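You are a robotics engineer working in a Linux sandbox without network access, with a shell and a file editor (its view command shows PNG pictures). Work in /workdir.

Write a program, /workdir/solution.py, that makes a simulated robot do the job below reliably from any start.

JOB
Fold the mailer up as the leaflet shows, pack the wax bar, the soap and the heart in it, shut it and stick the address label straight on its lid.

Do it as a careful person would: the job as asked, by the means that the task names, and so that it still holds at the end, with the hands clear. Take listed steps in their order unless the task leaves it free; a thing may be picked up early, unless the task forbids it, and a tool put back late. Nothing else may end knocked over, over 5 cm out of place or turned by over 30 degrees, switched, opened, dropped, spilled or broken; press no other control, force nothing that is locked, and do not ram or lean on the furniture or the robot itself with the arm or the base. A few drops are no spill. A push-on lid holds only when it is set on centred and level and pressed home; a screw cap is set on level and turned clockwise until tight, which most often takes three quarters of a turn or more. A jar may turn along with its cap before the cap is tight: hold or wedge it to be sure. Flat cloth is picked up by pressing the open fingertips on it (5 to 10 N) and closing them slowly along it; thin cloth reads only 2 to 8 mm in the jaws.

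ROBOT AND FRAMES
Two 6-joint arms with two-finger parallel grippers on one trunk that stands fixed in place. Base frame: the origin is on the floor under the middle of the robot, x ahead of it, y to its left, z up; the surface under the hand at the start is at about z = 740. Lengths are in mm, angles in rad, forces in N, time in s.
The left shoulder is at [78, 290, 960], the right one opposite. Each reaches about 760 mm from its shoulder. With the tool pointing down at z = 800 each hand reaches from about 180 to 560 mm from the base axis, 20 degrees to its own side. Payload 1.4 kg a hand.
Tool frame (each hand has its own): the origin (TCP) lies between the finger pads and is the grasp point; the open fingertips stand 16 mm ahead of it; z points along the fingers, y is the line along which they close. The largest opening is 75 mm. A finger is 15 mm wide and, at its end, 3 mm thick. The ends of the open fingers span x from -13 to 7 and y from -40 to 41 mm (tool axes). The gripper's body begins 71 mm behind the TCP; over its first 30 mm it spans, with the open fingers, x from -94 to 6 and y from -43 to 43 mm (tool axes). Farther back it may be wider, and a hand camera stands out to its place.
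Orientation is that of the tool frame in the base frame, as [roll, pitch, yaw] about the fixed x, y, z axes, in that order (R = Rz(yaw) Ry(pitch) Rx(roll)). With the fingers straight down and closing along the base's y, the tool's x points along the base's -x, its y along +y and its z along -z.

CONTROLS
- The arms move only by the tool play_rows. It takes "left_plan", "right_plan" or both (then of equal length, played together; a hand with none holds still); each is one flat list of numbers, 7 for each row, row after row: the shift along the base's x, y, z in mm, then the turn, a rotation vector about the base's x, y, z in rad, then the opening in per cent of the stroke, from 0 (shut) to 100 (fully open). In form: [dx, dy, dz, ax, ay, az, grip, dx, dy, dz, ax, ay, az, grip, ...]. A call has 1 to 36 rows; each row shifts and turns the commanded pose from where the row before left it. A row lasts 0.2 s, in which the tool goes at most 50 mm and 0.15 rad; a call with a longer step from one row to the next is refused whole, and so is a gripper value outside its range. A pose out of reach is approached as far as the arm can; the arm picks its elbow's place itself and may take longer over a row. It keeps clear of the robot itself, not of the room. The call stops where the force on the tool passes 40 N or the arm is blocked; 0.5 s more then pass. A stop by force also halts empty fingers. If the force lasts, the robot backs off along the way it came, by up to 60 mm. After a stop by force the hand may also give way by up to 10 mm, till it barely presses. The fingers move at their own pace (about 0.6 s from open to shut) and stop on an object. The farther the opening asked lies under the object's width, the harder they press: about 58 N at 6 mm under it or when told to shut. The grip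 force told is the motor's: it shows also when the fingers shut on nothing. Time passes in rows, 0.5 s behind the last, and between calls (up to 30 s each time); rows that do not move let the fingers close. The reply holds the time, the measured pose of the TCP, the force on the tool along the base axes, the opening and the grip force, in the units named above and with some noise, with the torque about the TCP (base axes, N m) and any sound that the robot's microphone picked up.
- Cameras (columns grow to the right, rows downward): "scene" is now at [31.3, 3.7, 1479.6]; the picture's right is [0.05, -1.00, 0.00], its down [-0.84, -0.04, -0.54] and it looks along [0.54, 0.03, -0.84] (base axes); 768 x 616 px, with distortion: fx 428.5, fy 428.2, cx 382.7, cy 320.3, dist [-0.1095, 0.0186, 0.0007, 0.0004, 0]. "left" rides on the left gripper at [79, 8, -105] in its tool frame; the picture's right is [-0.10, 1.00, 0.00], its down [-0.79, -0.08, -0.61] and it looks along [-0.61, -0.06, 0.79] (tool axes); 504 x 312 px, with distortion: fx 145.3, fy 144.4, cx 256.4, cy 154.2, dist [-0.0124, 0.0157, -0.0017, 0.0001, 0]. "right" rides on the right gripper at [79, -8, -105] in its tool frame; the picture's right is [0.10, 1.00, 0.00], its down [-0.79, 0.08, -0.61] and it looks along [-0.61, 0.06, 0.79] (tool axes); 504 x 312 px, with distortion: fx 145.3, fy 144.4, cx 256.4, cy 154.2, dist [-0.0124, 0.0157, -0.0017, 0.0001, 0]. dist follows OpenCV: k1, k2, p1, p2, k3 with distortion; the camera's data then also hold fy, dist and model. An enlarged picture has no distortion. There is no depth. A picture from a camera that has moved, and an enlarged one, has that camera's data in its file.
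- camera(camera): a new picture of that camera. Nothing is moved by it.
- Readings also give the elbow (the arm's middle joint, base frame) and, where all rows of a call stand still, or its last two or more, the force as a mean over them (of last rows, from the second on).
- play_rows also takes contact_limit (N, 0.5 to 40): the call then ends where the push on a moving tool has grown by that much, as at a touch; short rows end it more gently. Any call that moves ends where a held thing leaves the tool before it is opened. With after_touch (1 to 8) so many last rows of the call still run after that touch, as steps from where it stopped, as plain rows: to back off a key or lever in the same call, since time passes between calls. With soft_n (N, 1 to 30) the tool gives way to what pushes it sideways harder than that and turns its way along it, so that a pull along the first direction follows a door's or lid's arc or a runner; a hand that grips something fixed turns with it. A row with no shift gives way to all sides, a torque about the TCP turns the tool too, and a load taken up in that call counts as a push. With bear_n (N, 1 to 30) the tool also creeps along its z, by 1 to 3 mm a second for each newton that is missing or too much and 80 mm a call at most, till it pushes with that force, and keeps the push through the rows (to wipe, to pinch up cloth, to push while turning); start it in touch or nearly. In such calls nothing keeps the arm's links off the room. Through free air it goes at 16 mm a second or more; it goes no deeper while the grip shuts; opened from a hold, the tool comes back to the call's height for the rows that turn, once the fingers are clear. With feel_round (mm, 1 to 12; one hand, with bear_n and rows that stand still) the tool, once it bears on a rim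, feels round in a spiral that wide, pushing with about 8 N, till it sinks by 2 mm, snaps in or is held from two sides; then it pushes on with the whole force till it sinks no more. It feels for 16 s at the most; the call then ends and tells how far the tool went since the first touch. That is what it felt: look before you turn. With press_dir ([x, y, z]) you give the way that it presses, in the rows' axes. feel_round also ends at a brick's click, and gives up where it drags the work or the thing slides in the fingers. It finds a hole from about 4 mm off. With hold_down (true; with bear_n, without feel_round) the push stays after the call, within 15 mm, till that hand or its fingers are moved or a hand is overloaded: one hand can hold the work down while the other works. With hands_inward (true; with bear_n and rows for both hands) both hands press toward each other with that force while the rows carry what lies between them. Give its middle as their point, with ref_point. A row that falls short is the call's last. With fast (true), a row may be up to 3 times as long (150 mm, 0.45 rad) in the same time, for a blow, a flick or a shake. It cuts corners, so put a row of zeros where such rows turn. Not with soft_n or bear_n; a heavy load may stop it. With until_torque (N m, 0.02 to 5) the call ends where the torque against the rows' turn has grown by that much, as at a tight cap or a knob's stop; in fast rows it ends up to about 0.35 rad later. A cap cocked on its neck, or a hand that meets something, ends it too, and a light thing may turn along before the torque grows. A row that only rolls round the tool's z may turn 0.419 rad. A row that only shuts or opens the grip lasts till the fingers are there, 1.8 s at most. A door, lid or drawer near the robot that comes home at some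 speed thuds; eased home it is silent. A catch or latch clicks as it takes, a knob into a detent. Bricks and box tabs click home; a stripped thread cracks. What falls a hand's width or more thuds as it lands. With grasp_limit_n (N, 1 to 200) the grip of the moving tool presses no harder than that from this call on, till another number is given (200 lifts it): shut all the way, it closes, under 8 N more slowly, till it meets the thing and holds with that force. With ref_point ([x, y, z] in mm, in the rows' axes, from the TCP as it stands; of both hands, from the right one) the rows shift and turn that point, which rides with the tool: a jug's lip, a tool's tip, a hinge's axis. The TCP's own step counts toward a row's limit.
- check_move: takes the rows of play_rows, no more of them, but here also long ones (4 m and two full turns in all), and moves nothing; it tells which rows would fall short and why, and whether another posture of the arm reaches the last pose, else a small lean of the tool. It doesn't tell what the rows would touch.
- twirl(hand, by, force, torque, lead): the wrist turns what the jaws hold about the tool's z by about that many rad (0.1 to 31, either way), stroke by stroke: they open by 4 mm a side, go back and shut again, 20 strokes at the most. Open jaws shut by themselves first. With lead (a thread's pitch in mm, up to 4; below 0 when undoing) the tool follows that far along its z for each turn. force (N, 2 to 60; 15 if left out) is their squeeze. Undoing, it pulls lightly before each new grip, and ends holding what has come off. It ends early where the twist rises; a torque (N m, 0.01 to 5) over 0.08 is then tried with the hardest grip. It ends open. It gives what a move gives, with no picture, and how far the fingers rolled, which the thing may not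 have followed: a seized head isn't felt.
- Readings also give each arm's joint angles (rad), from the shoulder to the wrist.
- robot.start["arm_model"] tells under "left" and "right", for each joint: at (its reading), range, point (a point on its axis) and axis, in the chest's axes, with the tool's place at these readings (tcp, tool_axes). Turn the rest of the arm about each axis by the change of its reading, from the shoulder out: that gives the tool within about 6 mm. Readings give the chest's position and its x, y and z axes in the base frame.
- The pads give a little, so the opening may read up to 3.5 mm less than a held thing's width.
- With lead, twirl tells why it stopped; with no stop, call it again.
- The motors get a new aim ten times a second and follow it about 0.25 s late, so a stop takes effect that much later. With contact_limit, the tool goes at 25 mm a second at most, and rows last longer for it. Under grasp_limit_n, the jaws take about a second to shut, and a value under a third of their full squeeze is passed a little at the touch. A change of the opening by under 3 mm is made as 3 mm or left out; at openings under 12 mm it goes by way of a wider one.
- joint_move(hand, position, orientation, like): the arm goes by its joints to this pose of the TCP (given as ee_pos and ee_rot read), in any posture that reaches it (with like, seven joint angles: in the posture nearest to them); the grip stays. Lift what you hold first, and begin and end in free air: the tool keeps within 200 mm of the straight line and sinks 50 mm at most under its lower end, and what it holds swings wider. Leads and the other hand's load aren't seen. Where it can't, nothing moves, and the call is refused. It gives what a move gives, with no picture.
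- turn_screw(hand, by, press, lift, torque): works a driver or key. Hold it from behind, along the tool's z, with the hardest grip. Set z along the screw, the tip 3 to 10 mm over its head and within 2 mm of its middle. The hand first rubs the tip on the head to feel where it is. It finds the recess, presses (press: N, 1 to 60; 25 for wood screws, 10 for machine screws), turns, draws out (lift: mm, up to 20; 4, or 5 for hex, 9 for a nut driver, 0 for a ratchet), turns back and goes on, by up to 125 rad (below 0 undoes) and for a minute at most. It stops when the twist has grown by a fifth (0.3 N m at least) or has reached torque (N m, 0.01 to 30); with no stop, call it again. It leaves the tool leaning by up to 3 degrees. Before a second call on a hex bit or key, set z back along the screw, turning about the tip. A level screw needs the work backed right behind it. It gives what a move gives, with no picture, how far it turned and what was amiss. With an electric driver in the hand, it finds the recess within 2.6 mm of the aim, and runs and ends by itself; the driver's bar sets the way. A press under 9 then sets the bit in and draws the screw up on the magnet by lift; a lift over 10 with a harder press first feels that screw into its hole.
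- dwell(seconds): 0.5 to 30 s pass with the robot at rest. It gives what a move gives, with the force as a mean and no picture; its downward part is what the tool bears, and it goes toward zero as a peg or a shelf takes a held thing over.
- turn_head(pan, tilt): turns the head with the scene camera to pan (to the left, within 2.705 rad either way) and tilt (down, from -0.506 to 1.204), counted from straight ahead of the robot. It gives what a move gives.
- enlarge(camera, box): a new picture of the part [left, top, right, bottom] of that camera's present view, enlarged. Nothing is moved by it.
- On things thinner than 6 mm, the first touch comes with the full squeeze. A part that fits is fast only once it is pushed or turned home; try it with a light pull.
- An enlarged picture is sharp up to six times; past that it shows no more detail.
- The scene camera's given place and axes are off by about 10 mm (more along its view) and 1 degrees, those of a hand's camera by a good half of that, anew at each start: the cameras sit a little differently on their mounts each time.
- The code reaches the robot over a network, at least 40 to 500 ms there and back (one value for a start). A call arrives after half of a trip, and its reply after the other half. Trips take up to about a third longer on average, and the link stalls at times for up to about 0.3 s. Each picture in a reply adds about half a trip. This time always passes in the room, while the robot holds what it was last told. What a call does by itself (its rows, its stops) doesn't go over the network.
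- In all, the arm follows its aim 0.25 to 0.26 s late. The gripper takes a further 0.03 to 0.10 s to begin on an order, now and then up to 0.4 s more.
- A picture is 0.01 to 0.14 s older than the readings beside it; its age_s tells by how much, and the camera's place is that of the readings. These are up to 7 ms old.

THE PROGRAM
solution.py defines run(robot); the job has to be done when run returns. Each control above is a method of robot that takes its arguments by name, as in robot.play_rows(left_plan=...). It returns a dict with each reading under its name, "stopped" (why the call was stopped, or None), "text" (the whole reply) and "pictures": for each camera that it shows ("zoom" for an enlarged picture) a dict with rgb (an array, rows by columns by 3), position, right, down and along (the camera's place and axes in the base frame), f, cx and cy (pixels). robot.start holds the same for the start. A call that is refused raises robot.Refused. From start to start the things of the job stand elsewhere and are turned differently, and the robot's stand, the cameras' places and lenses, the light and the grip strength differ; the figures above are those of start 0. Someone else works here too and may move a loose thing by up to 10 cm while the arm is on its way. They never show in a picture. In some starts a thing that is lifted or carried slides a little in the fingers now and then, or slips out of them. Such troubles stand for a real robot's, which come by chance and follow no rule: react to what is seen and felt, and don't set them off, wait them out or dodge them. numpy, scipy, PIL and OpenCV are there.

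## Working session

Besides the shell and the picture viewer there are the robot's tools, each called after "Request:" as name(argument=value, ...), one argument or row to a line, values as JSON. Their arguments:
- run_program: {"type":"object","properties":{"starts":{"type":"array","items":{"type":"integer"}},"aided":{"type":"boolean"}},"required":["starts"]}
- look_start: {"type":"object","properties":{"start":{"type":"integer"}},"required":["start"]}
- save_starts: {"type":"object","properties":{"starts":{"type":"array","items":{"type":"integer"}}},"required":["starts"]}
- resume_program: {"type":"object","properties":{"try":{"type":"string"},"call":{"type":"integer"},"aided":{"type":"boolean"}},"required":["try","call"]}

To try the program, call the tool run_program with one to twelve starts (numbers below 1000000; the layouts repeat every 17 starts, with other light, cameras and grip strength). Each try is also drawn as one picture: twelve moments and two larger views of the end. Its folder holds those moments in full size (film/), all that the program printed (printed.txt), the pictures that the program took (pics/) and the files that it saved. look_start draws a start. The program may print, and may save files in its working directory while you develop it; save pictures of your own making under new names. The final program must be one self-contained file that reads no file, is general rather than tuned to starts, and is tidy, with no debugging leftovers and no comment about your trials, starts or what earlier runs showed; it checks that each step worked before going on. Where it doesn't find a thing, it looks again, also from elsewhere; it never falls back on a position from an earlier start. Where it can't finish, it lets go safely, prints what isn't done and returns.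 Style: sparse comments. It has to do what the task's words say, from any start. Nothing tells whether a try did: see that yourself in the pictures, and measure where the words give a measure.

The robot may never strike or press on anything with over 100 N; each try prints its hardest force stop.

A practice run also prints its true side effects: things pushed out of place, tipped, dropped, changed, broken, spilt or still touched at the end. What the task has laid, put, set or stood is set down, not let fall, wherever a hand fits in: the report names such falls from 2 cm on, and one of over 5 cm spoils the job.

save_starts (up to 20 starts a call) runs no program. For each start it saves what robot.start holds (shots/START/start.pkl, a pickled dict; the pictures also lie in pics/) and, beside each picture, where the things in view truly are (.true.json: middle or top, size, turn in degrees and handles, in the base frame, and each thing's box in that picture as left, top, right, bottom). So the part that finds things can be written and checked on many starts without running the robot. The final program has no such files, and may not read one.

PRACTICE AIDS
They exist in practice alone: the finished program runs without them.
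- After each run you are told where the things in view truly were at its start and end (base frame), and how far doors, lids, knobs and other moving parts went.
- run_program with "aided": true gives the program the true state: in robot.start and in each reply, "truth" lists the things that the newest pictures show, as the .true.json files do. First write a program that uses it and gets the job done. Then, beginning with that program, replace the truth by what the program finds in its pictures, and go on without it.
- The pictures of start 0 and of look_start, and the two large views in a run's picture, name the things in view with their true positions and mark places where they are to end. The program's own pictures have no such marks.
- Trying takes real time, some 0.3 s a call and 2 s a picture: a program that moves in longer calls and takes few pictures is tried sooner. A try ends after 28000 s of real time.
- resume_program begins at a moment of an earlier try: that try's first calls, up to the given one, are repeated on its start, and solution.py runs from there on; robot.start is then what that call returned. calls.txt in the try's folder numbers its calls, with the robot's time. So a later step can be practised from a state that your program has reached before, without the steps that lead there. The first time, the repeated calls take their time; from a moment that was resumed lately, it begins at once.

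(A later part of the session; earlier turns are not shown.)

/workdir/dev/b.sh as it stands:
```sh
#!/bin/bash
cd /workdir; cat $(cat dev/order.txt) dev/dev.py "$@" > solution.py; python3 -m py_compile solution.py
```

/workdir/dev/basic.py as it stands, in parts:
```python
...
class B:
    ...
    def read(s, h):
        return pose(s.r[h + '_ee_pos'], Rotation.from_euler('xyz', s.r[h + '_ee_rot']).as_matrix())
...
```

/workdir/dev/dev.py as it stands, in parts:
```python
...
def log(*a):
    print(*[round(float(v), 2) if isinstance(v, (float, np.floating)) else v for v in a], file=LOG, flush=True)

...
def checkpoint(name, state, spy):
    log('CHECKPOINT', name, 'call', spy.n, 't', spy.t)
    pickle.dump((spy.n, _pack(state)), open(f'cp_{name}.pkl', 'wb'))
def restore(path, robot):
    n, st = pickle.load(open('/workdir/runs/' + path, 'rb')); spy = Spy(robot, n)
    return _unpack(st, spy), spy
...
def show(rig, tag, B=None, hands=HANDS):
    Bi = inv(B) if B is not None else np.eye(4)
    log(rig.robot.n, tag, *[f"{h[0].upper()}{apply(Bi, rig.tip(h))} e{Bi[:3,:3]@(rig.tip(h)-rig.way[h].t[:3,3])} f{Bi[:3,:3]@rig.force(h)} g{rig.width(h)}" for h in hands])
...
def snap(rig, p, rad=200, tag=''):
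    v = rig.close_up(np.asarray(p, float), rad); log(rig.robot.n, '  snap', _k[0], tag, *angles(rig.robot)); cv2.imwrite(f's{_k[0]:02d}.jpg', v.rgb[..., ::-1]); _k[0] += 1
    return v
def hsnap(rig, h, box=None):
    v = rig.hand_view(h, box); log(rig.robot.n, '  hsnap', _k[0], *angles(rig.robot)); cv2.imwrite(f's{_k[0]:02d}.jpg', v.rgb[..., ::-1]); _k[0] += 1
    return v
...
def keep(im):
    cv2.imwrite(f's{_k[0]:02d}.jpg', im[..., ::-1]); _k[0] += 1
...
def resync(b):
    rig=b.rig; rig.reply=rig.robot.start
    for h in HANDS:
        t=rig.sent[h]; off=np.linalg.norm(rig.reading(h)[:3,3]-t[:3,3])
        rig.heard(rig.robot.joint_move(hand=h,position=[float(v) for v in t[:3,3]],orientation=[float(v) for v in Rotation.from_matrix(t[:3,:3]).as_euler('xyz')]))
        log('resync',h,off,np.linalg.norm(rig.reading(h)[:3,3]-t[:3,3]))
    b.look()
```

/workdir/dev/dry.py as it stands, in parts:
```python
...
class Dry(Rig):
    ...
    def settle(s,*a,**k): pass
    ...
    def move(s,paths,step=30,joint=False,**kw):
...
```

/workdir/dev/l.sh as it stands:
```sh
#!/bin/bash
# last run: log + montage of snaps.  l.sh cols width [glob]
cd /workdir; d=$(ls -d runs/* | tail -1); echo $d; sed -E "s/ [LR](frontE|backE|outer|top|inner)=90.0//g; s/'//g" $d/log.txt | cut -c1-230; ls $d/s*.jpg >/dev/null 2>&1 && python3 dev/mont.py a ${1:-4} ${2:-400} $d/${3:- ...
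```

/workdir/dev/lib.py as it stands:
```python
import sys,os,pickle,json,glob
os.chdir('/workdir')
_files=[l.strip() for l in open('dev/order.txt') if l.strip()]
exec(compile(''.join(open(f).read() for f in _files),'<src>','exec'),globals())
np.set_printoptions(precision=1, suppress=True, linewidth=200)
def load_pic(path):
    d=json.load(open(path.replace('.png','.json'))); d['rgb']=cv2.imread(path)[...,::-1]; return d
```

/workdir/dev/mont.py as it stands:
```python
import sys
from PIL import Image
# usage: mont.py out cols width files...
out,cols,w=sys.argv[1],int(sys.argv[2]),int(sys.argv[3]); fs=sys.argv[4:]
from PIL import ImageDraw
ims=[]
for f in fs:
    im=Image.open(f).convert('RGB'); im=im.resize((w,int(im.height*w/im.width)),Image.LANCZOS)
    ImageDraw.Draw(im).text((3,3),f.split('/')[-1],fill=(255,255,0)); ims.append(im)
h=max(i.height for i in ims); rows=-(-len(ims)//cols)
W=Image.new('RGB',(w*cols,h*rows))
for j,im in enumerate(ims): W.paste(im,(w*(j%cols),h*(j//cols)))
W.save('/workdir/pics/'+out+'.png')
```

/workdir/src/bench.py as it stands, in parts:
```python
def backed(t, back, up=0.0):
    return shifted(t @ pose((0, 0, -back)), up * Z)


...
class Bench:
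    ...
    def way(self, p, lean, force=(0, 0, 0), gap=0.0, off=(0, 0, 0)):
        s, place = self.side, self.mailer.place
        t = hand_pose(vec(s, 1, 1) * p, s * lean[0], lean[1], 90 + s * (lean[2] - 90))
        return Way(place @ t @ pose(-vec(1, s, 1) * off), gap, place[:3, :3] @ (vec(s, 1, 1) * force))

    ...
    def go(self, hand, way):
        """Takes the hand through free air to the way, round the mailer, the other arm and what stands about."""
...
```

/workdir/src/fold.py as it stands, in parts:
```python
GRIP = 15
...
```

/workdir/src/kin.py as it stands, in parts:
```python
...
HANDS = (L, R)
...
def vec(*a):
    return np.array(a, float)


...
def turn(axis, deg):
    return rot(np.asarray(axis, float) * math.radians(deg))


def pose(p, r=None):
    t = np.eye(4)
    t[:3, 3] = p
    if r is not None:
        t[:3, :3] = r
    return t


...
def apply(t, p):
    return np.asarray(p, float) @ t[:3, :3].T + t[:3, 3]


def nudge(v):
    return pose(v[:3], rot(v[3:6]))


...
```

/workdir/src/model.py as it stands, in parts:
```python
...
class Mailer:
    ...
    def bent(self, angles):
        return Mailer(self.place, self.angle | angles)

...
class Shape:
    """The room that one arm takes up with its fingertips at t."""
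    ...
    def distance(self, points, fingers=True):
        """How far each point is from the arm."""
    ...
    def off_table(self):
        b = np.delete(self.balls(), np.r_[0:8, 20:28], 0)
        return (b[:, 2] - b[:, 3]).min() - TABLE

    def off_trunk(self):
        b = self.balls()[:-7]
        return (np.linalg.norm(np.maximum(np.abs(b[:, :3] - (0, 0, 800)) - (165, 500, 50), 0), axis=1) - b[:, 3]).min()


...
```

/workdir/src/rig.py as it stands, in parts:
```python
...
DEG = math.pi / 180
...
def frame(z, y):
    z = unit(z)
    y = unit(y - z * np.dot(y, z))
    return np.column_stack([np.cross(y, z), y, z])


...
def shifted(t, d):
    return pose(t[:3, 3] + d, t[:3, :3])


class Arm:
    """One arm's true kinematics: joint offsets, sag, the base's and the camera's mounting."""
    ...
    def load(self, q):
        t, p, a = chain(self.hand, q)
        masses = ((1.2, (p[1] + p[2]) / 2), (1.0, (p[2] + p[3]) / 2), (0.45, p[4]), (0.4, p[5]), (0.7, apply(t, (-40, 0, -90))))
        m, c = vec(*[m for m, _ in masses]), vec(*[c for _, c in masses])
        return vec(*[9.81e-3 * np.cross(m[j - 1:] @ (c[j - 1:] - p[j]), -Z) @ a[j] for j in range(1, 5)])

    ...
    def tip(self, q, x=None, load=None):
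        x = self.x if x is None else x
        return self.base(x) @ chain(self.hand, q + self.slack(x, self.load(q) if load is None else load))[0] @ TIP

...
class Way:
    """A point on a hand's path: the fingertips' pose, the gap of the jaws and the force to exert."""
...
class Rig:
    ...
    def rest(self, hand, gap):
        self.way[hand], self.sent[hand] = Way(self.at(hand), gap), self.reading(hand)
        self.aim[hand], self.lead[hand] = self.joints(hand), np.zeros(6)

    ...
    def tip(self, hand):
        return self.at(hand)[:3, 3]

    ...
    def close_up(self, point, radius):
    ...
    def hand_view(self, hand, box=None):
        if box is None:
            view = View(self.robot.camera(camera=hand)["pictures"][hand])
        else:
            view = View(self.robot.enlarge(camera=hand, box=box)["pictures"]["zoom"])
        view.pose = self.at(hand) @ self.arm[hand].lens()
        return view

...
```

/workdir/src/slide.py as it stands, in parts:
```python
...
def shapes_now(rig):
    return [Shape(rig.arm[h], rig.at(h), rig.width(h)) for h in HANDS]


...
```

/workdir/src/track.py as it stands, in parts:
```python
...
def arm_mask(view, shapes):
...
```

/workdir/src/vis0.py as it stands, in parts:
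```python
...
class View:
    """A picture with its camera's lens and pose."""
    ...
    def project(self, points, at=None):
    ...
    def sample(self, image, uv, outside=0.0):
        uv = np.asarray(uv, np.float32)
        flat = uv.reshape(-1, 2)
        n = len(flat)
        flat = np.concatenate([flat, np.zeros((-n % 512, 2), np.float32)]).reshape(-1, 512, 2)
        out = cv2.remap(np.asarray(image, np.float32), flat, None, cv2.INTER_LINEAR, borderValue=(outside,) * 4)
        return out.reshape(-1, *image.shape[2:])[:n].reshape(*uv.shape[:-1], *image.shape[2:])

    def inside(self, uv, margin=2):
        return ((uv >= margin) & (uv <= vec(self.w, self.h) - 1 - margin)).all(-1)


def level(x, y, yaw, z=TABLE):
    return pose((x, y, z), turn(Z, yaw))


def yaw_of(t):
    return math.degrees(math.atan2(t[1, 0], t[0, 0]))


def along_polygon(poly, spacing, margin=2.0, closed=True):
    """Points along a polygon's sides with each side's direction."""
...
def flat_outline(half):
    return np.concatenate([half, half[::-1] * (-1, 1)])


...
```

View /workdir/pics/a.png

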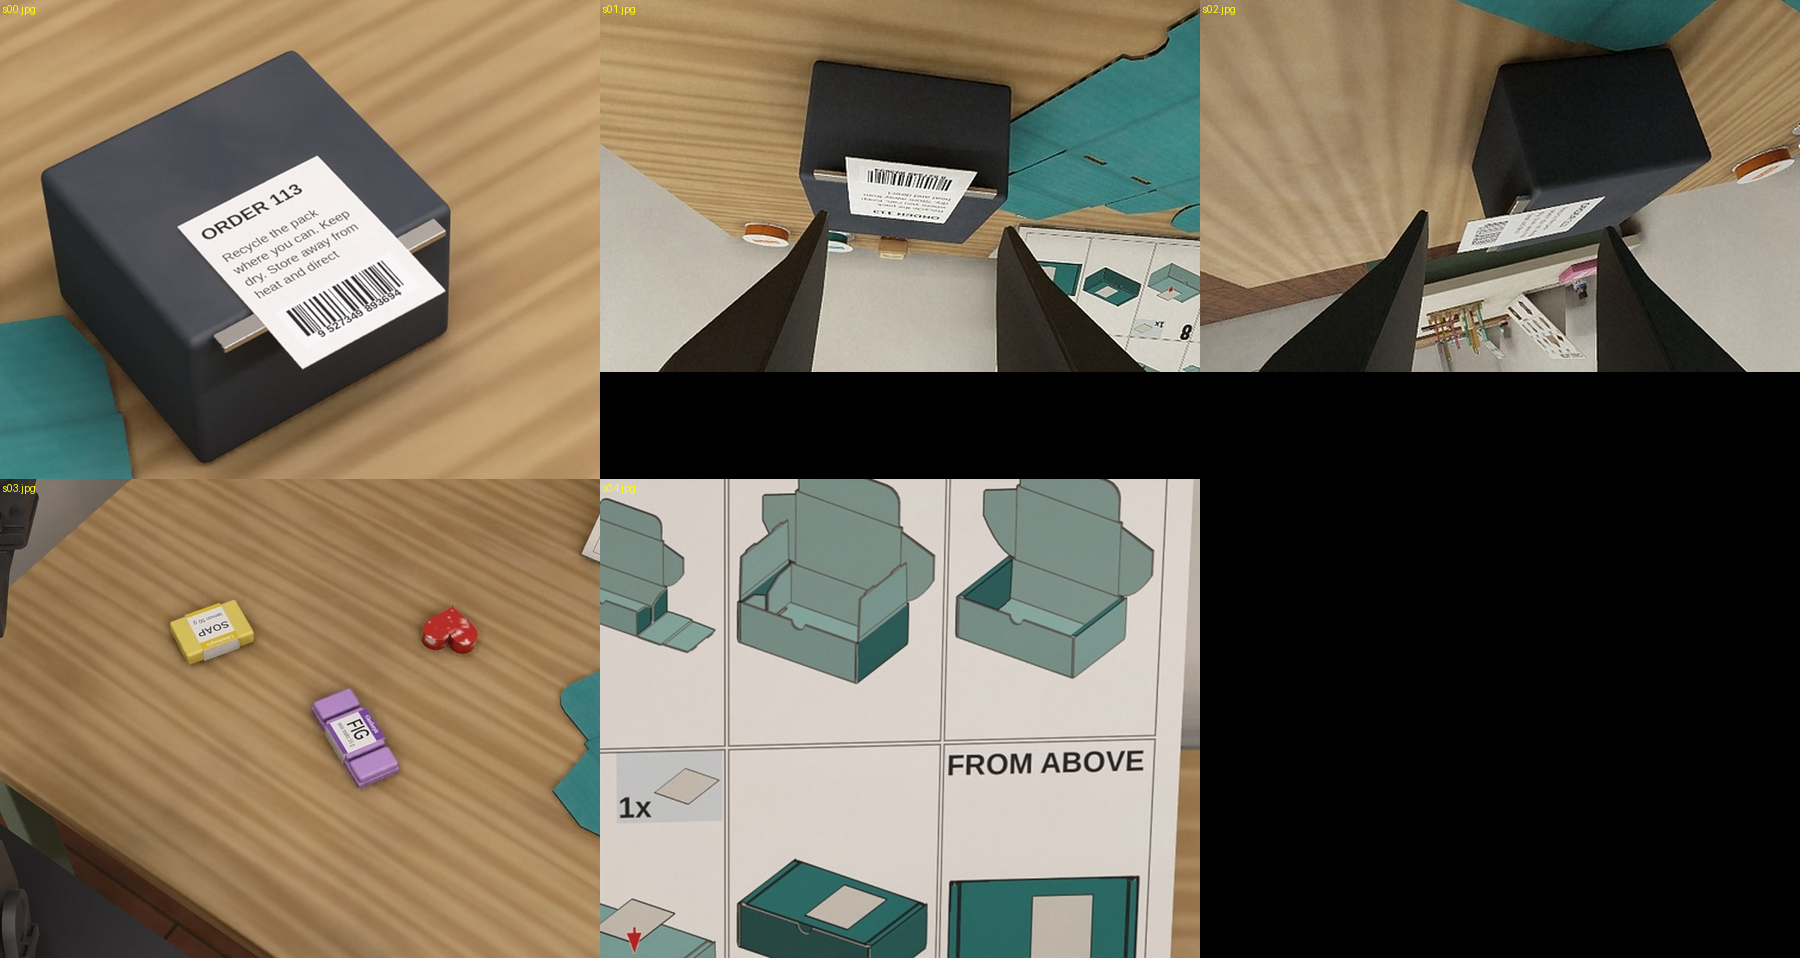

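```bash
cd /workdir && cat > dev/p9.py <<'E'
exec(open('/workdir/dev/lib.py').read())
labs=[(460,-385,-90),(445,-344,-123),(305,-453,-78),(513,-461,-53),(385,-379,-63),(353,-499,-85),(503,-386,-93),(440,-376,-116),(312,-362,-90),(577,-362,-81),(437,-408,-79),(353,-448,-78),(386,-350,-126),(563,-370,-72),(600,-397,-56),(412,-370,-126),(459,-469,-84),(300,-340,-128),(300,-340,-52),(300,-500,-128),(610,-500,-128),(610,-500,-52)]
arm=Arm(R)
def grasp(al,p,sg,depth=14):
    z=turn(Z,al)@Y
    return pose((0,-42+depth,0),turn(X,-p)@frame(z,sg*Z))
g=np.mgrid[-60:61:6,-18:101:6,-75:1:5].reshape(3,-1).T; g=g[(abs(g[:,0])>55)|(g[:,1]<-15)|(g[:,2]>-3)]
FEED=np.concatenate([g+(0,9,0),[(x,-18,-1) for x in range(-50,51,4)]])
def marg(T,al,p,sg,feeder=True):
    w=1e9
    for back in (0,35):
        t=T@grasp(al,p,sg)@pose((0,0,-back)); s=Shape(arm,t,24)
        w=min(w,s.room*100-10,s.off_trunk()-10,s.off_table()-8)
        if feeder: w=min(w,s.distance(apply(T,FEED)).min()-3)
    return w
def rng(f):
    ok=[a for a in range(-90,91,10) if f(a)>0]
    out=[];
    for a in ok:
        if out and out[-1][1]==a-10: out[-1][1]=a
        else: out.append([a,a])
    return ','.join(f'{a}:{b}' for a,b in out) or '-'
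if __name__=='__main__':
  for l in labs:
    T=level(*l,815); print(l,' | '.join(f'p{p} '+' '.join(('+' if sg>0 else '-')+'['+rng(lambda a:marg(T,a,p,sg))+']' for sg in (1,-1)) for p in (0,15,30)))
  print()
  for l in [(x,y,yaw) for x in (370,430,490) for y,yaw in ((50,-90),(-50,-90),(-120,-90),(0,-45))]:
    T=level(*l,809); print(l,' | '.join(f'p{p} '+' '.join(('+' if sg>0 else '-')+'['+rng(lambda a:marg(T,a,p,sg,False))+']' for sg in (1,-1)) for p in (5,15,30)))
E
python3 dev/p9.py
```

```text
(460, -385, -90) p0 +[-] -[-] | p15 +[20:50] -[-50:-50] | p30 +[-50:-40,-10:50] -[-50:-20,10:10]
(445, -344, -123) p0 +[-] -[-] | p15 +[-] -[-30:0] | p30 +[50:50] -[-40:10]
(305, -453, -78) p0 +[-] -[-] | p15 +[-] -[-] | p30 +[-] -[-]
(513, -461, -53) p0 +[-] -[-] | p15 +[-30:10] -[-] | p30 +[-50:10] -[-]
(385, -379, -63) p0 +[-] -[-] | p15 +[-] -[-] | p30 +[-20:30] -[-]
(353, -499, -85) p0 +[-] -[-] | p15 +[-] -[-] | p30 +[-20:30] -[-]
(503, -386, -93) p0 +[-] -[-] | p15 +[20:50] -[-50:-40] | p30 +[-50:50] -[-50:20]
(440, -376, -116) p0 +[-] -[-] | p15 +[-] -[-50:-20] | p30 +[30:50] -[-50:0,50:50]
(312, -362, -90) p0 +[-] -[-] | p15 +[-] -[-] | p30 +[-] -[-]
(577, -362, -81) p0 +[-] -[-] | p15 +[-70:-60,0:50] -[-50:-40,20:20] | p30 +[-70:50] -[-50:20]
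(437, -408, -79) p0 +[-] -[-] | p15 +[10:30] -[-] | p30 +[-20:40] -[-50:-50]
(353, -448, -78) p0 +[-] -[-] | p15 +[-] -[-] | p30 +[-10:30] -[-]
(386, -350, -126) p0 +[-] -[-] | p15 +[-] -[-30:-20] | p30 +[-] -[-40:0]
(563, -370, -72) p0 +[-] -[-] | p15 +[-10:40] -[10:10] | p30 +[-80:40] -[-50:0]
(600, -397, -56) p0 +[0:10] -[-] | p15 +[-30:20] -[-20:-10] | p30 +[-60:10] -[-50:-30]
(412, -370, -126) p0 +[-] -[-] | p15 +[-] -[-40:-10] | p30 +[-] -[-40:10]
(459, -469, -84) p0 +[-] -[-] | p15 +[0:30] -[-] | p30 +[-40:40] -[-50:-10]
(300, -340, -128) p0 +[-] -[-] | p15 +[-] -[-] | p30 +[-] -[-40:-30]
(300, -340, -52) p0 +[-] -[-] | p15 +[-] -[-] | p30 +[30:30] -[-]
(300, -500, -128) p0 +[-60:-60] -[-] | p15 +[-] -[-] | p30 +[-] -[-50:-30]
(610, -500, -128) p0 +[-40:-40] -[-30:-20] | p15 +[-30:50] -[-40:70] | p30 +[-10:50] -[-40:70]
(610, -500, -52) p0 +[-20:-10] -[0:0] | p15 +[-50:0] -[-40:-30] | p30 +[-70:0] -[-]

(370, 50, -90) p5 +[-] -[-] | p15 +[-] -[-] | p30 +[-] -[-20:40]
(370, -50, -90) p5 +[-] -[-] | p15 +[-] -[-] | p30 +[-] -[-30:30]
(370, -120, -90) p5 +[-] -[-] | p15 +[-] -[-] | p30 +[-] -[-40:10]
(370, 0, -45) p5 +[-] -[-] | p15 +[30:50] -[-] | p30 +[-10:50] -[0:30]
(430, 50, -90) p5 +[-] -[-] | p15 +[-] -[-20:-20] | p30 +[30:50] -[-20:50]
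(430, -50, -90) p5 +[-] -[-] | p15 +[-] -[-30:-20] | p30 +[20:30] -[-30:40]
(430, -120, -90) p5 +[-] -[-] | p15 +[-] -[-40:-20] | p30 +[40:50] -[-40:20]
(430, 0, -45) p5 +[40:40] -[-] | p15 +[20:50] -[40:40] | p30 +[-50:50] -[-30:30]
(490, 50, -90) p5 +[90:90] -[-10:-10] | p15 +[10:10] -[-20:30] | p30 +[20:50] -[-20:70]
(490, -50, -90) p5 +[-] -[-20:-20] | p15 +[0:0,70:70] -[-30:10] | p30 +[10:50] -[-30:70]
(490, -120, -90) p5 +[-] -[-20:-20] | p15 +[70:70] -[-40:0] | p30 +[0:50] -[-40:70]
(490, 0, -45) p5 +[30:40] -[-60:-50] | p15 +[-60:-60,10:50] -[-60:-50,20:30] | p30 +[-60:50] -[-50:20]
```

```bash
cd /workdir && cat > dev/p10.py <<'E'
__name__='x'
exec(open('/workdir/dev/p9.py').read())
for l in labs:
    T=level(*l,815); print(l,' | '.join(f'p{p} '+' '.join(('+' if sg>0 else '-')+'['+rng(lambda a:marg(T,a,p,sg))+']' for sg in (1,-1)) for p in (38,45,55)))
for l in [(430,-50,-90),(400,0,-90),(370,70,-90),(400,0,-60),(430,0,-45)]:
    T=level(*l,809); print(l,' | '.join(f'p{p} '+' '.join(('+' if sg>0 else '-')+'['+rng(lambda a:marg(T,a,p,sg,False))+']' for sg in (1,-1)) for p in (25,35,45)))
E
python3 dev/p10.py
```

```text
(460, -385, -90) p38 +[-50:40] -[-40:10] | p45 +[-50:40] -[-40:10] | p55 +[-50:40] -[-40:10]
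(445, -344, -123) p38 +[40:40] -[-40:20,60:70] | p45 +[10:40] -[-40:70] | p55 +[10:40] -[-40:70]
(305, -453, -78) p38 +[20:30] -[-] | p45 +[0:30] -[-] | p55 +[-20:40] -[-]
(513, -461, -53) p38 +[-60:10] -[-] | p45 +[-60:10] -[-] | p55 +[-70:10] -[-]
(385, -379, -63) p38 +[-20:30] -[-] | p45 +[-20:30] -[-] | p55 +[-30:30] -[-]
(353, -499, -85) p38 +[-20:30] -[-] | p45 +[-30:30] -[-] | p55 +[-40:30] -[-]
(503, -386, -93) p38 +[-50:40] -[-40:20] | p45 +[-50:40] -[-40:20] | p55 +[-50:40] -[-40:20]
(440, -376, -116) p38 +[-10:0,20:40] -[-40:10,40:50] | p45 +[-10:40] -[-40:50] | p55 +[-10:40] -[-40:50]
(312, -362, -90) p38 +[-] -[-] | p45 +[10:40] -[-40:-40] | p55 +[0:40] -[-40:-30]
(577, -362, -81) p38 +[-70:40] -[-40:10] | p45 +[-70:40] -[-40:10] | p55 +[-70:40] -[-40:10]
(437, -408, -79) p38 +[-70:-60,-20:40] -[-40:-30,-10:-10] | p45 +[-70:40] -[-40:-10] | p55 +[-70:40] -[-40:-10]
(353, -448, -78) p38 +[-20:30] -[-] | p45 +[-20:40] -[-] | p55 +[-30:40] -[-]
(386, -350, -126) p38 +[-] -[-40:10] | p45 +[-] -[-40:10] | p55 +[10:40] -[-40:60]
(563, -370, -72) p38 +[-70:40] -[-40:-10] | p45 +[-70:30] -[-40:-10] | p55 +[-70:30] -[-40:-10]
(600, -397, -56) p38 +[-70:10] -[-] | p45 +[-70:10] -[-] | p55 +[-70:10] -[-]
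(412, -370, -126) p38 +[40:40] -[-40:10] | p45 +[40:40] -[-40:20,60:60] | p55 +[10:40] -[-40:60]
(459, -469, -84) p38 +[-70:40] -[-40:-10] | p45 +[-70:40] -[-40:-20] | p55 +[-70:40] -[-40:-20]
(300, -340, -128) p38 +[-] -[-40:-10] | p45 +[-] -[-40:0] | p55 +[-] -[-40:10]
(300, -340, -52) p38 +[10:30] -[-] | p45 +[0:40] -[-] | p55 +[-10:40] -[-]
(300, -500, -128) p38 +[-] -[-40:-20] | p45 +[-] -[-40:-20] | p55 +[-30:-20,10:10,40:40] -[-40:20]
(610, -500, -128) p38 +[-10:40] -[-30:70] | p45 +[-10:40] -[-30:70] | p55 +[-10:40] -[-20:70]
(610, -500, -52) p38 +[-70:-10] -[-] | p45 +[-70:-10] -[-] | p55 +[-70:-10] -[-]
(430, -50, -90) p25 +[10:10] -[-30:20] | p35 +[20:50] -[-30:50] | p45 +[30:50] -[-30:70]
(400, 0, -90) p25 +[-] -[10:10] | p35 +[30:40] -[-30:50] | p45 +[50:50] -[-20:70]
(370, 70, -90) p25 +[-] -[-] | p35 +[-] -[-20:50] | p45 +[-] -[-20:60]
(400, 0, -60) p25 +[-20:60] -[0:60] | p35 +[-20:50] -[-30:50] | p45 +[-20:50] -[-50:50]
(430, 0, -45) p25 +[-40:60] -[-20:30] | p35 +[-50:50] -[-40:30] | p45 +[-50:50] -[-50:30]
```

```bash
cd /workdir && cat > src/label.py <<'E'


LABEL = flat_outline(vec((32, -42), (32, 42)))
FEEDER_TOP = 815.0


def whiteness(view, blot):
    return cv2.morphologyEx(view.rgb.min(2), cv2.MORPH_CLOSE, np.ones((blot, blot), np.uint8)).astype(np.float32)


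def search_label(view, hidden, middle, reach, yaws, ground):
    """Where on the level of middle a white label stands out most from the ground round it, and by how much."""
    cell, k = 2.5, 46
    n = int(reach / cell) + k
    grid = middle + cell * np.moveaxis(np.mgrid[-n:n + 1, -n:n + 1, :1], 0, -1)[:, :, 0]
    uv = view.project(grid)
    white = np.log(view.sample(whiteness(view, 3), uv, 90) + 15)
    white[view.sample(hidden, uv) > 0.5] = np.log(90)
    best = (-1e9, None)
    for yaw in yaws:
        inner, outer = (cv2.fillPoly(np.zeros((2 * k + 1,) * 2, np.uint8), [np.int32((p @ turn(Z, yaw)[:2, :2].T / cell + k)[:, ::-1] * 16)], 1, shift=4)
                        for p in (LABEL, ground))
        outer[inner > 0] = 0
        score = cv2.matchTemplate(white.astype(np.float32), np.float32(inner / inner.sum() - outer / outer.sum()), cv2.TM_CCORR)
        i, j = np.unravel_index(score.argmax(), score.shape)
        best = max(best, (score[i, j], pose(grid[i + k, j + k], turn(Z, yaw))), key=lambda b: b[0])
    return best[1], best[0]


def fit_label(view, hidden, place, spread, reaches=(14, 8, 4, 2, 2)):
    """Fits the label's pose, free to change by about spread (mm and degrees); gives it with the share of its rim that fits."""
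    rim, along = (np.column_stack([p, np.zeros(len(p))]) for p in along_polygon(LABEL, 2.0))
    scale = view.f[0] / np.linalg.norm(place[:3, 3] - view.pose[:3, 3])
    white, x = whiteness(view, int(3 * scale) | 1), np.zeros(6)

    def model(x):
        return place @ nudge(x * spread * np.repeat((1, DEG), 3))

    for reach in scale * vec(*reaches) / 1.5:
        uv = view.project(apply(model(x), rim))
        normal = view.project(apply(model(x), rim + np.cross(along, Z))) - uv
        side = view.project(apply(model(x), rim + along)) - uv
        across = side[:, ::-1] * (1, -1) / (np.linalg.norm(side, axis=1, keepdims=True) + 1e-9)
        normal = across * np.sign((across * normal).sum(1, keepdims=True))
        s = np.arange(-reach - 2, reach + 2.01, 0.25)
        line = ndimage.gaussian_filter1d(view.sample(white, uv[:, None] + s[None, :, None] * normal[:, None]), 2, axis=1)
        drop = (line[:, :-16] - line[:, 16:]) * np.minimum(line[:, :-16] / np.percentile(line, 85), 1) ** 3
        uv = uv + s[8 + drop.argmax(1), None] * normal
        free = view.inside(uv, 4) & (view.sample(hidden, uv) < 0.5)
        ok = free & (drop.max(1) > 0.2 * np.percentile(line, 85))

        def error(x):
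            return np.concatenate([((view.project(apply(model(x), rim)) - uv) * normal).sum(1) * ok, 0.3 * x])

        fit = optimize.least_squares(error, x, loss="cauchy", f_scale=max(reach / 4, 0.7), max_nfev=15)
        x = fit.x
    return model(x), (ok & (np.abs(fit.fun[:-6]) < max(1.2, 0.7 * scale))).sum() / max(free.sum(), 50)


def find_label(rig):
    view = rig.close_up(vec(450, -420, FEEDER_TOP), 300)
    hidden = arm_mask(view, shapes_now(rig))
    place, contrast = search_label(view, hidden, vec(450, -420, FEEDER_TOP), 230, range(-180, 180, 4), flat_outline(vec((56, -10), (56, 95))))
    view = rig.close_up(place[:3, 3], 110)
    place, share = fit_label(view, arm_mask(view, shapes_now(rig)), place, vec(10, 10, 0, 0, 0, 10))
    log('label', place[:3, 3], yaw_of(place), contrast, share)
    return place
E
cat > /tmp/t.py <<'E'
exec(open('/workdir/dev/lib.py').read()); exec(open('/workdir/src/label.py').read())
for s in range(17):
    v=View(pickle.load(open(f'shots/{s}/start.pkl','rb'))['pictures']['scene'])
    t0=time.time()
    p,c=search_label(v,np.zeros((v.h,v.w),np.float32),vec(450,-420,815),230,range(-180,180,4),flat_outline(vec((56,-10),(56,95))))
    p2,sh=fit_label(v,np.zeros((v.h,v.w),np.float32),p,vec(10,10,0,0,0,10))
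    tr=[t for g in glob.glob(f'shots/{s}/pics/*.true.json') for t in json.load(open(g)) if t['name']=='address label'][0]
    print(s,p[:3,3],round(yaw_of(p)),round(c,2),'|',p2[:2,3],round(yaw_of(p2),1),round(sh,2),'|',tr['centre'],tr['yaw'],round(time.time()-t0,1))
E
python3 /tmp/t.py 2>&1 | tail -20
```

```text
Traceback (most recent call last):
  File "/tmp/t.py", line 7, in <module>
    tr=[t for g in glob.glob(f'shots/{s}/pics/*.true.json') for t in json.load(open(g)) if t['name']=='address label'][0]
                                                                                           ~^^^^^^^^
TypeError: string indices must be integers, not 'str'
```

```bash
cd /workdir && head -c 300 shots/0/pics/000_scene.true.json; echo; cat >> dev/lib.py <<'E'
def truth_of(s):
    out={}
    for g in glob.glob(f'shots/{s}/pics/*.true.json'):
        d=json.load(open(g)); out|={t['name']:t for t in (d if isinstance(d,list) else d['things'])}
    return out
E
sed -i "s/    tr=\[t for g.*/    tr=truth_of(s)['address label']/" /tmp/t.py; python3 /tmp/t.py 2>&1 | tail -20
```

```text
{"time_s": 0.0, "things": [{"name": "mailer", "centre": [479.0, -118.0, 741.0], "size": [196.0, 118.0, 3.0], "yaw": -10.0, "tilt": 0, "foot_top_z": [740.0, 743.0], "box": [415, 283, 488, 377]}, {"name": "wax bar", "centre": [322.0, 362.0, 748.0], "size": [90.0, 41.0, 16.0], "yaw": 64.0, "tilt": 0, "
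0 [ 480.  -377.5  815. ] 0 1.11 | [ 484.3 -377.3] 0.2 0.6 | [460.0, -385.0, 815.0] -90.0 0.2
1 [ 437.5 -342.5  815. ] 52 1.19 | [ 437.6 -344. ] 56.0 1.0 | [445.0, -344.0, 815.0] -123.0 0.2
2 [ 320.  -437.5  815. ] 0 1.15 | [ 320.8 -438.7] 11.2 0.44 | [305.0, -453.0, 815.0] -78.0 0.2
3 [ 660.  -352.5  815. ] -20 1.11 | [ 654.7 -349.8] -22.3 0.4 | [513.0, -461.0, 815.0] -53.0 0.2
4 [ 390.  -347.5  815. ] 20 1.09 | [ 390.6 -348.2] 26.6 0.57 | [385.0, -379.0, 815.0] -63.0 0.2
5 [ 335.  -487.5  815. ] 136 1.13 | [ 332.8 -479.2] 125.2 0.21 | [353.0, -499.0, 815.0] -85.0 0.2
6 [ 505. -380.  815.] 20 1.08 | [ 504.2 -385.5] 20.8 0.39 | [503.0, -386.0, 815.0] -93.0 0.2
7 [ 662.5 -322.5  815. ] 0 1.06 | [ 654.7 -320.4] -11.2 0.29 | [440.0, -376.0, 815.0] -116.0 0.2
8 [ 322.5 -385.   815. ] -4 1.11 | [ 325.6 -385.9] 1.1 0.58 | [312.0, -362.0, 815.0] -90.0 0.2
9 [ 582.5 -355.   815. ] 12 1.1 | [ 588.4 -353.2] 7.4 0.59 | [577.0, -362.0, 815.0] -81.0 0.2
10 [ 445.  -402.5  815. ] 8 1.02 | [ 446.7 -402.4] 11.7 0.6 | [437.0, -408.0, 815.0] -79.0 0.2
11 [ 680.  -227.5  815. ] 172 1.3 | [ 681.2 -224.3] 170.2 0.53 | [353.0, -448.0, 815.0] -78.0 0.2
12 [ 390. -375.  815.] 52 1.04 | [ 387.6 -374.3] 53.7 1.0 | [386.0, -350.0, 815.0] -126.0 0.2
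13 [ 582.5 -375.   815. ] -68 1.15 | [ 582.4 -374.5] -74.4 0.97 | [563.0, -370.0, 815.0] -72.0 0.2
14 [ 580.  -372.5  815. ] 20 1.01 | [ 581.6 -374.9] 33.1 0.44 | [600.0, -397.0, 815.0] -56.0 0.2
15 [ 395.  -377.5  815. ] 52 1.23 | [ 395.3 -377.5] 53.6 1.0 | [412.0, -370.0, 815.0] -126.0 0.2
16 [ 680. -225.  815.] 152 1.04 | [ 676.4 -230.6] 167.8 0.46 | [459.0, -469.0, 815.0] -84.0 0.2
```

```bash
cd /workdir && cat > /tmp/t2.py <<'E'
exec(open('/workdir/dev/lib.py').read()); exec(open('/workdir/src/label.py').read())
ims=[]
for s in (0,1,4,9,10,13):
    v=View(pickle.load(open(f'shots/{s}/start.pkl','rb'))['pictures']['scene'])
    c=vec(*truth_of(s)['address label']['centre']); n=130
    grid=c+np.moveaxis(np.mgrid[-n:n+1,-n:n+1,:1],0,-1)[:,:,0]
    ims.append(v.sample(v.rgb,v.project(grid))[::-1,::-1])
cv2.imwrite('pics/a.png',np.hstack(ims)[...,::-1])
E
python3 /tmp/t2.py
```

```text
[ WARN:0@0.404] global loadsave.cpp:1063 imwrite_ Unsupported depth image for selected encoder is fallbacked to CV_8U.
```

View /workdir/pics/a.png

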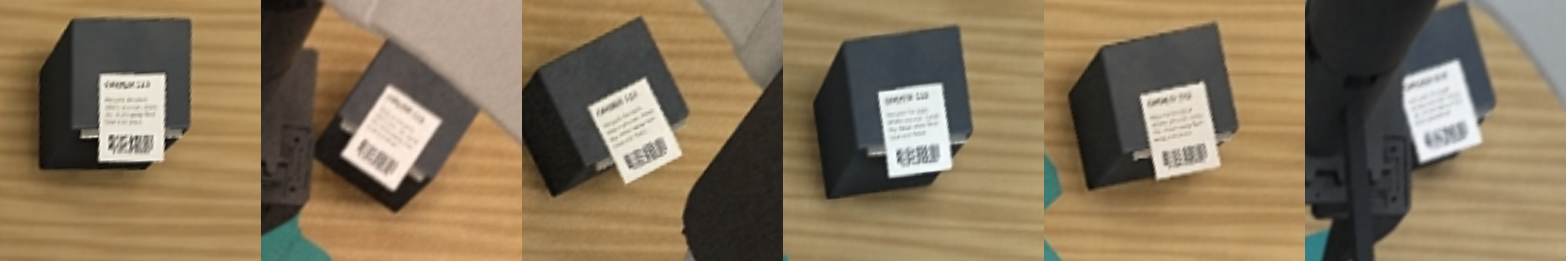

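```bash
cd /workdir && python3 - <<'E'
s=open('src/label.py').read()
s=s.replace("def search_label(view, hidden, middle, reach, yaws, ground):","def search_label(view, hidden, middle, reach, yaws):")
s=s.replace("for p in (LABEL, ground))","for p in (LABEL, LABEL + 12 * np.sign(LABEL)))").replace("cell, k = 2.5, 46","cell, k = 2.5, 29")
s=s.replace("range(-180, 180, 4), flat_outline(vec((56, -10), (56, 95))))","range(-180, 0, 4))")
open('src/label.py','w').write(s)
s=open('/tmp/t.py').read().replace("range(-180,180,4),flat_outline(vec((56,-10),(56,95))))","range(-180,0,4))").replace("vec(450,-420,815),230","vec(440,-440,815),200")
open('/tmp/t.py','w').write(s)
E
python3 /tmp/t.py
```

```text
0 [ 472.5 -387.5  815. ] -92 0.97 | [ 472.1 -386. ] -91.3 1.0 | [460.0, -385.0, 815.0] -90.0 0.1
1 [ 437.5 -342.5  815. ] -124 1.1 | [ 437.6 -344. ] -124.0 1.0 | [445.0, -344.0, 815.0] -123.0 0.1
2 [ 312.5 -450.   815. ] -80 0.77 | [ 312.4 -450.2] -79.0 1.0 | [305.0, -453.0, 815.0] -78.0 0.1
3 [ 490.  -457.5  815. ] -56 0.51 | [ 492.3 -459.2] -53.5 0.61 | [513.0, -461.0, 815.0] -53.0 0.1
4 [ 385.  -362.5  815. ] -64 0.83 | [ 384.9 -361.7] -63.4 1.0 | [385.0, -379.0, 815.0] -63.0 0.1
5 [ 350. -475.  815.] -88 0.83 | [ 351.5 -475.1] -85.0 1.0 | [353.0, -499.0, 815.0] -85.0 0.1
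6 [ 505. -385.  815.] -92 1.02 | [ 504.7 -385.3] -92.4 1.0 | [503.0, -386.0, 815.0] -93.0 0.1
7 [ 437.5 -377.5  815. ] -116 0.99 | [ 438.7 -378. ] -115.4 1.0 | [440.0, -376.0, 815.0] -116.0 0.1
8 [ 312.5 -392.5  815. ] -92 0.85 | [ 313.8 -392.5] -90.4 0.97 | [312.0, -362.0, 815.0] -90.0 0.1
9 [ 577.5 -365.   815. ] -80 1.03 | [ 577.4 -364. ] -82.6 1.0 | [577.0, -362.0, 815.0] -81.0 0.1
10 [ 437.5 -415.   815. ] -80 0.81 | [ 436.6 -413.9] -78.7 1.0 | [437.0, -408.0, 815.0] -79.0 0.1
11 [ 350.  -447.5  815. ] -80 0.77 | [ 351.  -445.6] -78.4 1.0 | [353.0, -448.0, 815.0] -78.0 0.1
12 [ 387.5 -372.5  815. ] -124 0.97 | [ 387.6 -374.4] -126.4 1.0 | [386.0, -350.0, 815.0] -126.0 0.1
13 [ 582.5 -375.   815. ] -72 0.88 | [ 582.4 -374.5] -74.4 0.97 | [563.0, -370.0, 815.0] -72.0 0.1
14 [ 580.  -387.5  815. ] -56 0.75 | [ 579.1 -388.7] -56.8 1.0 | [600.0, -397.0, 815.0] -56.0 0.1
15 [ 395.  -377.5  815. ] -124 1.22 | [ 395.3 -377.5] -126.4 1.0 | [412.0, -370.0, 815.0] -126.0 0.1
16 [ 462.5 -447.5  815. ] -88 0.86 | [ 462.  -447.3] -84.7 1.0 | [459.0, -469.0, 815.0] -84.0 0.1
```

```bash
cd /workdir && echo src/label.py >> dev/order.txt && cat >> src/label.py <<'E'


def label_pinch(slant, roll, pitch=45, depth=14):
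    """The hand's pose in the label's frame when it holds the label's near end."""
    return pose((0, depth - 42, 0), turn(X, -pitch) @ frame(turn(Z, slant) @ Y, roll * Z))


def take_label(b):
    rig, arm = b.rig, b.rig.arm[R]
    place = find_label(rig)

    def merit(choice):
        shapes = [Shape(arm, backed(place @ label_pinch(*choice), back), 34) for back in (0, 50)]
        return min(min(s.room * 100, s.off_trunk(), 25) for s in shapes) - 0.2 * abs(choice[0])

    choice = max(((slant, roll) for slant in range(-30, 31, 5) for roll in (1, -1)), key=merit); log(choice, merit(choice))
    b.go(R, Way(backed(place @ label_pinch(*choice), 45, 10), 34))
    view = rig.hand_view(R, [150, 60, 360, 190]); keep(view.rgb)
    place, share = fit_label(view, arm_mask(view, shapes_now(rig)[1:]), place, vec(10, 10, 3, 0, 0, 5))
    log('label', place[:3, 3], yaw_of(place), share)
    pinch = place @ label_pinch(*choice)
    LS(b, place, 'before')
    rig.move({R: [backed(pinch, 25), pinch]}, 6)
    rig.settle(R, pinch[:3, 3]); LS(b, place, 'at')
    rig.move({R: [Way(shifted(rig.way[R].t, k * Z), 34 * (1 - k / 5)) for k in range(1, 6)]}, grasp_limit_n=GRIP)
    rig.move({R: [Way()] * 3}); LS(b, place, 'shut')
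    rig.move({R: shifted(rig.way[R].t, 20 * Z)}, 4); LS(b, place, 'up')
    rig.move({R: shifted(rig.way[R].t, 50 * Z)}, 8); LS(b, place, 'up')
    return choice
E
cat >> dev/dev.py <<'E'
def LS(b,place,tag,hand=True):
    snap(b.rig,b.rig.tip(R)+(20,0,0),110); show(b.rig,tag+' '+str([(t['centre'],t['yaw'],t['tilt'],t['foot_top_z']) for t in b.rig.robot.truth if t['name']=='address label']),place,[R])
    if hand: hsnap(b.rig,R,[150,90,360,220])
def parked(b):
    rig=b.rig; rig.reply=rig.robot.start
    for h in HANDS: rig.rest(h,0)
    resync(b)
SHUT={'lid':91,'tuck':88,'back':90,'front':90,'left wing':89,'right wing':89}
E
cat > dev/e28.py <<'E'
def run(robot):
    (b,),robot=restore('059_start4/cp_in.pkl',robot); robot.n=538; b.mailer=b.mailer.bent(SHUT); parked(b)
    checkpoint('C',[b],robot)
    choice=take_label(b)
    checkpoint('L',[b,choice],robot)
E
dev/b.sh dev/e28.py; tail -3 runs/059_start4/calls.txt
```

```text
536 870.9 s play_rows
537 874.1 s play_rows
538 874.3 s enlarge
```

Request:
resume_program(
  try="runs/059_start4",
  call=538,
  aided=true,
)

```text
start 4: the program ran to its end; ended at 894 s after 23 calls; force stops 0; side effects: order label is still touched; picture: runs/061_start4/film.png
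truly, at the start (base frame, mm): mailer middle [386.0, -65.0, 741.0], turned -15.0 degrees; wax bar middle [228.0, 450.0, 748.0], turned -87.0 degrees; mailer inside top [387.0, -61.0, 743.0], turned -15.0 degrees; soap middle [506.0, 306.0, 748.0], turned 0.0 degrees; heart middle [272.0, 283.0, 748.0], turned 176.0 degrees; address label middle [385.0, -379.0, 815.0], turned -63.0 degrees; mailer front wall middle [364.0, -153.0, 741.0], turned to 0.0 degrees (shut 90.0, open 0.0); mailer left lid wing middle [325.0, 137.0, 741.0], turned to 0.0 degrees (shut 90.0, open 0.0); mailer left front ear middle [247.0, -121.0, 741.0], turned to -0.0 degrees (shut 90.0, open 0.0); mailer left outer wall middle [261.0, -33.0, 741.0], turned to -0.0 degrees (shut 90.0, open 0.0); mailer tuck flap middle [453.0, 191.0, 741.0], turned to -0.0 degrees (shut 90.0, open 0.0); mailer left wall top middle [227.0, -24.0, 741.0], turned to 0.0 degrees (shut 90.0, open 0.0); mailer lid middle [431.0, 109.0, 741.0], turned to -0.0 degrees (shut 90.0, open 0.0); mailer back wall middle [409.0, 23.0, 741.0], turned to -0.0 degrees (shut 90.0, open 0.0); mailer left inner wall middle [194.0, -15.0, 741.0], turned to 0.0 degrees (shut 90.0, open 0.0); mailer left back ear middle [291.0, 52.0, 741.0], turned to 0.0 degrees (shut 90.0, open 0.0)
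truly, at the end (base frame, mm): mailer middle [376.0, 71.0, 741.0], turned -88.0 degrees; wax bar middle [228.0, 450.0, 748.0], turned -87.0 degrees; mailer inside top [380.0, 71.0, 743.0], turned -88.0 degrees; soap middle [506.0, 306.0, 748.0], turned 0.0 degrees; heart middle [272.0, 283.0, 748.0], turned 176.0 degrees; address label middle [379.0, -380.0, 867.0], turned -63.0 degrees; label feeder middle [422.0, -361.0, 777.0], turned -63.0 degrees; mailer left wall top middle [372.0, 166.0, 805.0], turned to 80.7 degrees (shut 90.0, open 0.0); mailer left outer wall middle [372.0, 169.0, 773.0], turned to 89.6 degrees (shut 90.0, open 0.0); mailer left inner wall middle [372.0, 162.0, 775.0], turned to 98.5 degrees (shut 90.0, open 0.0); mailer left lid wing middle [373.0, 158.0, 779.0], turned to 89.1 degrees (shut 90.0, open 0.0); mailer right wall top middle [380.0, -24.0, 804.0], turned to 93.4 degrees (shut 90.0, open 0.0); mailer right outer wall middle [380.0, -28.0, 773.0], turned to 89.6 degrees (shut 90.0, open 0.0); mailer right inner wall middle [380.0, -20.0, 773.0], turned to 85.9 degrees (shut 90.0, open 0.0); mailer lid middle [376.0, 71.0, 802.0], turned to 91.2 degrees (shut 90.0, open 0.0); mailer front wall middle [317.0, 68.0, 773.0], turned to 89.2 degrees (shut 90.0, open 0.0)
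truly, parts that move: mailer front wall turns from 90 (shut) to 0 (open) degrees: 0 at the start, 0 to 89.8 on the way, 89.2 at the end; mailer left lid wing turns from 90 (shut) to 0 (open) degrees: 0 at the start, 0 to 89.1 on the way, 89.1 at the end; mailer left front ear turns from 90 (shut) to 0 (open) degrees: -0 at the start, -0 to 89.5 on the way, 89.5 at the end; mailer left outer wall turns from 90 (shut) to 0 (open) degrees: -0 at the start, -0 to 89.6 on the way, 89.6 at the end; mailer tuck flap turns from 90 (shut) to 0 (open) degrees: -0 at the start, -0 to 118.3 on the way, 88.4 at the end; mailer left wall top turns from 90 (shut) to 0 (open) degrees: 0 at the start, 0 to 80.8 on the way, 80.7 at the end; mailer lid turns from 90 (shut) to 0 (open) degrees: -0 at the start, -1.3 to 91.2 on the way, 91.2 at the end; mailer back wall turns from 90 (shut) to 0 (open) degrees: -0 at the start, -0 to 91.2 on the way, 91.1 at the end
```

```bash
cd /workdir && dev/l.sh 4 400
```

```text
runs/061_start4
resync left 0.0 0.24
resync right 0.33 0.73
look 0.58 [365.1 68.0 -88.2] front=90.0 back=90.0 lid=91.0 tuck=88.0 Lwing=89.0 Rwing=89.0 Ltop=81 LfrontE=90 Louter=90 Linner=98 Llid wing=89 lid=91 front=89 tuck flap=88 @=(376, 71, 741, -88, 0)
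CHECKPOINT C call 541 t 876.1
label [ 370.1 -379.3  815. ] -64.13 0.94 0.98
(0, 1) 25.0
label [ 368.  -380.1  818. ] -63.79 1.0
546   snap 2  Rtop=93 Router=90 Rinner=86 Rlid wing=89
546 before [([385.0, -379.0, 815.0], -63.0, 0, [814.0, 816.0])] R[ -1.1 -58.4  38.7] e[-0.8 -0.8 -0.2] f[ 0.2  0.9 -0.4] g34.0
547   hsnap 3 
550   snap 4  
550 at [([385.0, -379.0, 815.0], -63.0, 0, [814.0, 816.0])] R[  0.6 -27.7  -0. ] e[-0.6 -0.1 -1. ] f[ 0.1 -0.5  0.6] g34.0
551   hsnap 5 
554   snap 6  
554 shut [([391.0, -378.0, 825.0], -63.0, 0, [815.0, 835.0])] R[  2.1 -24.7  13. ] e[1. 3. 7.] f[ 0.7  2.6 -3.1] g0.1
555   hsnap 7 
557   snap 8  
557 up [([387.0, -376.0, 832.0], -63.0, 21, [815.0, 849.0])] R[ -1.  -25.7  26.7] e[-2.1  2.   0.8] f[ 0.4 -1.1  0.6] g0.3
558   hsnap 9 
560   snap 10  
560 up [([379.0, -380.0, 867.0], -63.0, 49, [835.0, 898.0])] R[  0.1 -27.1  76.6] e[-1.   0.5  0.7] f[ 0.3  0.2 -0.1] g0.3
561   hsnap 11 
CHECKPOINT L call 561 t 893.5
```

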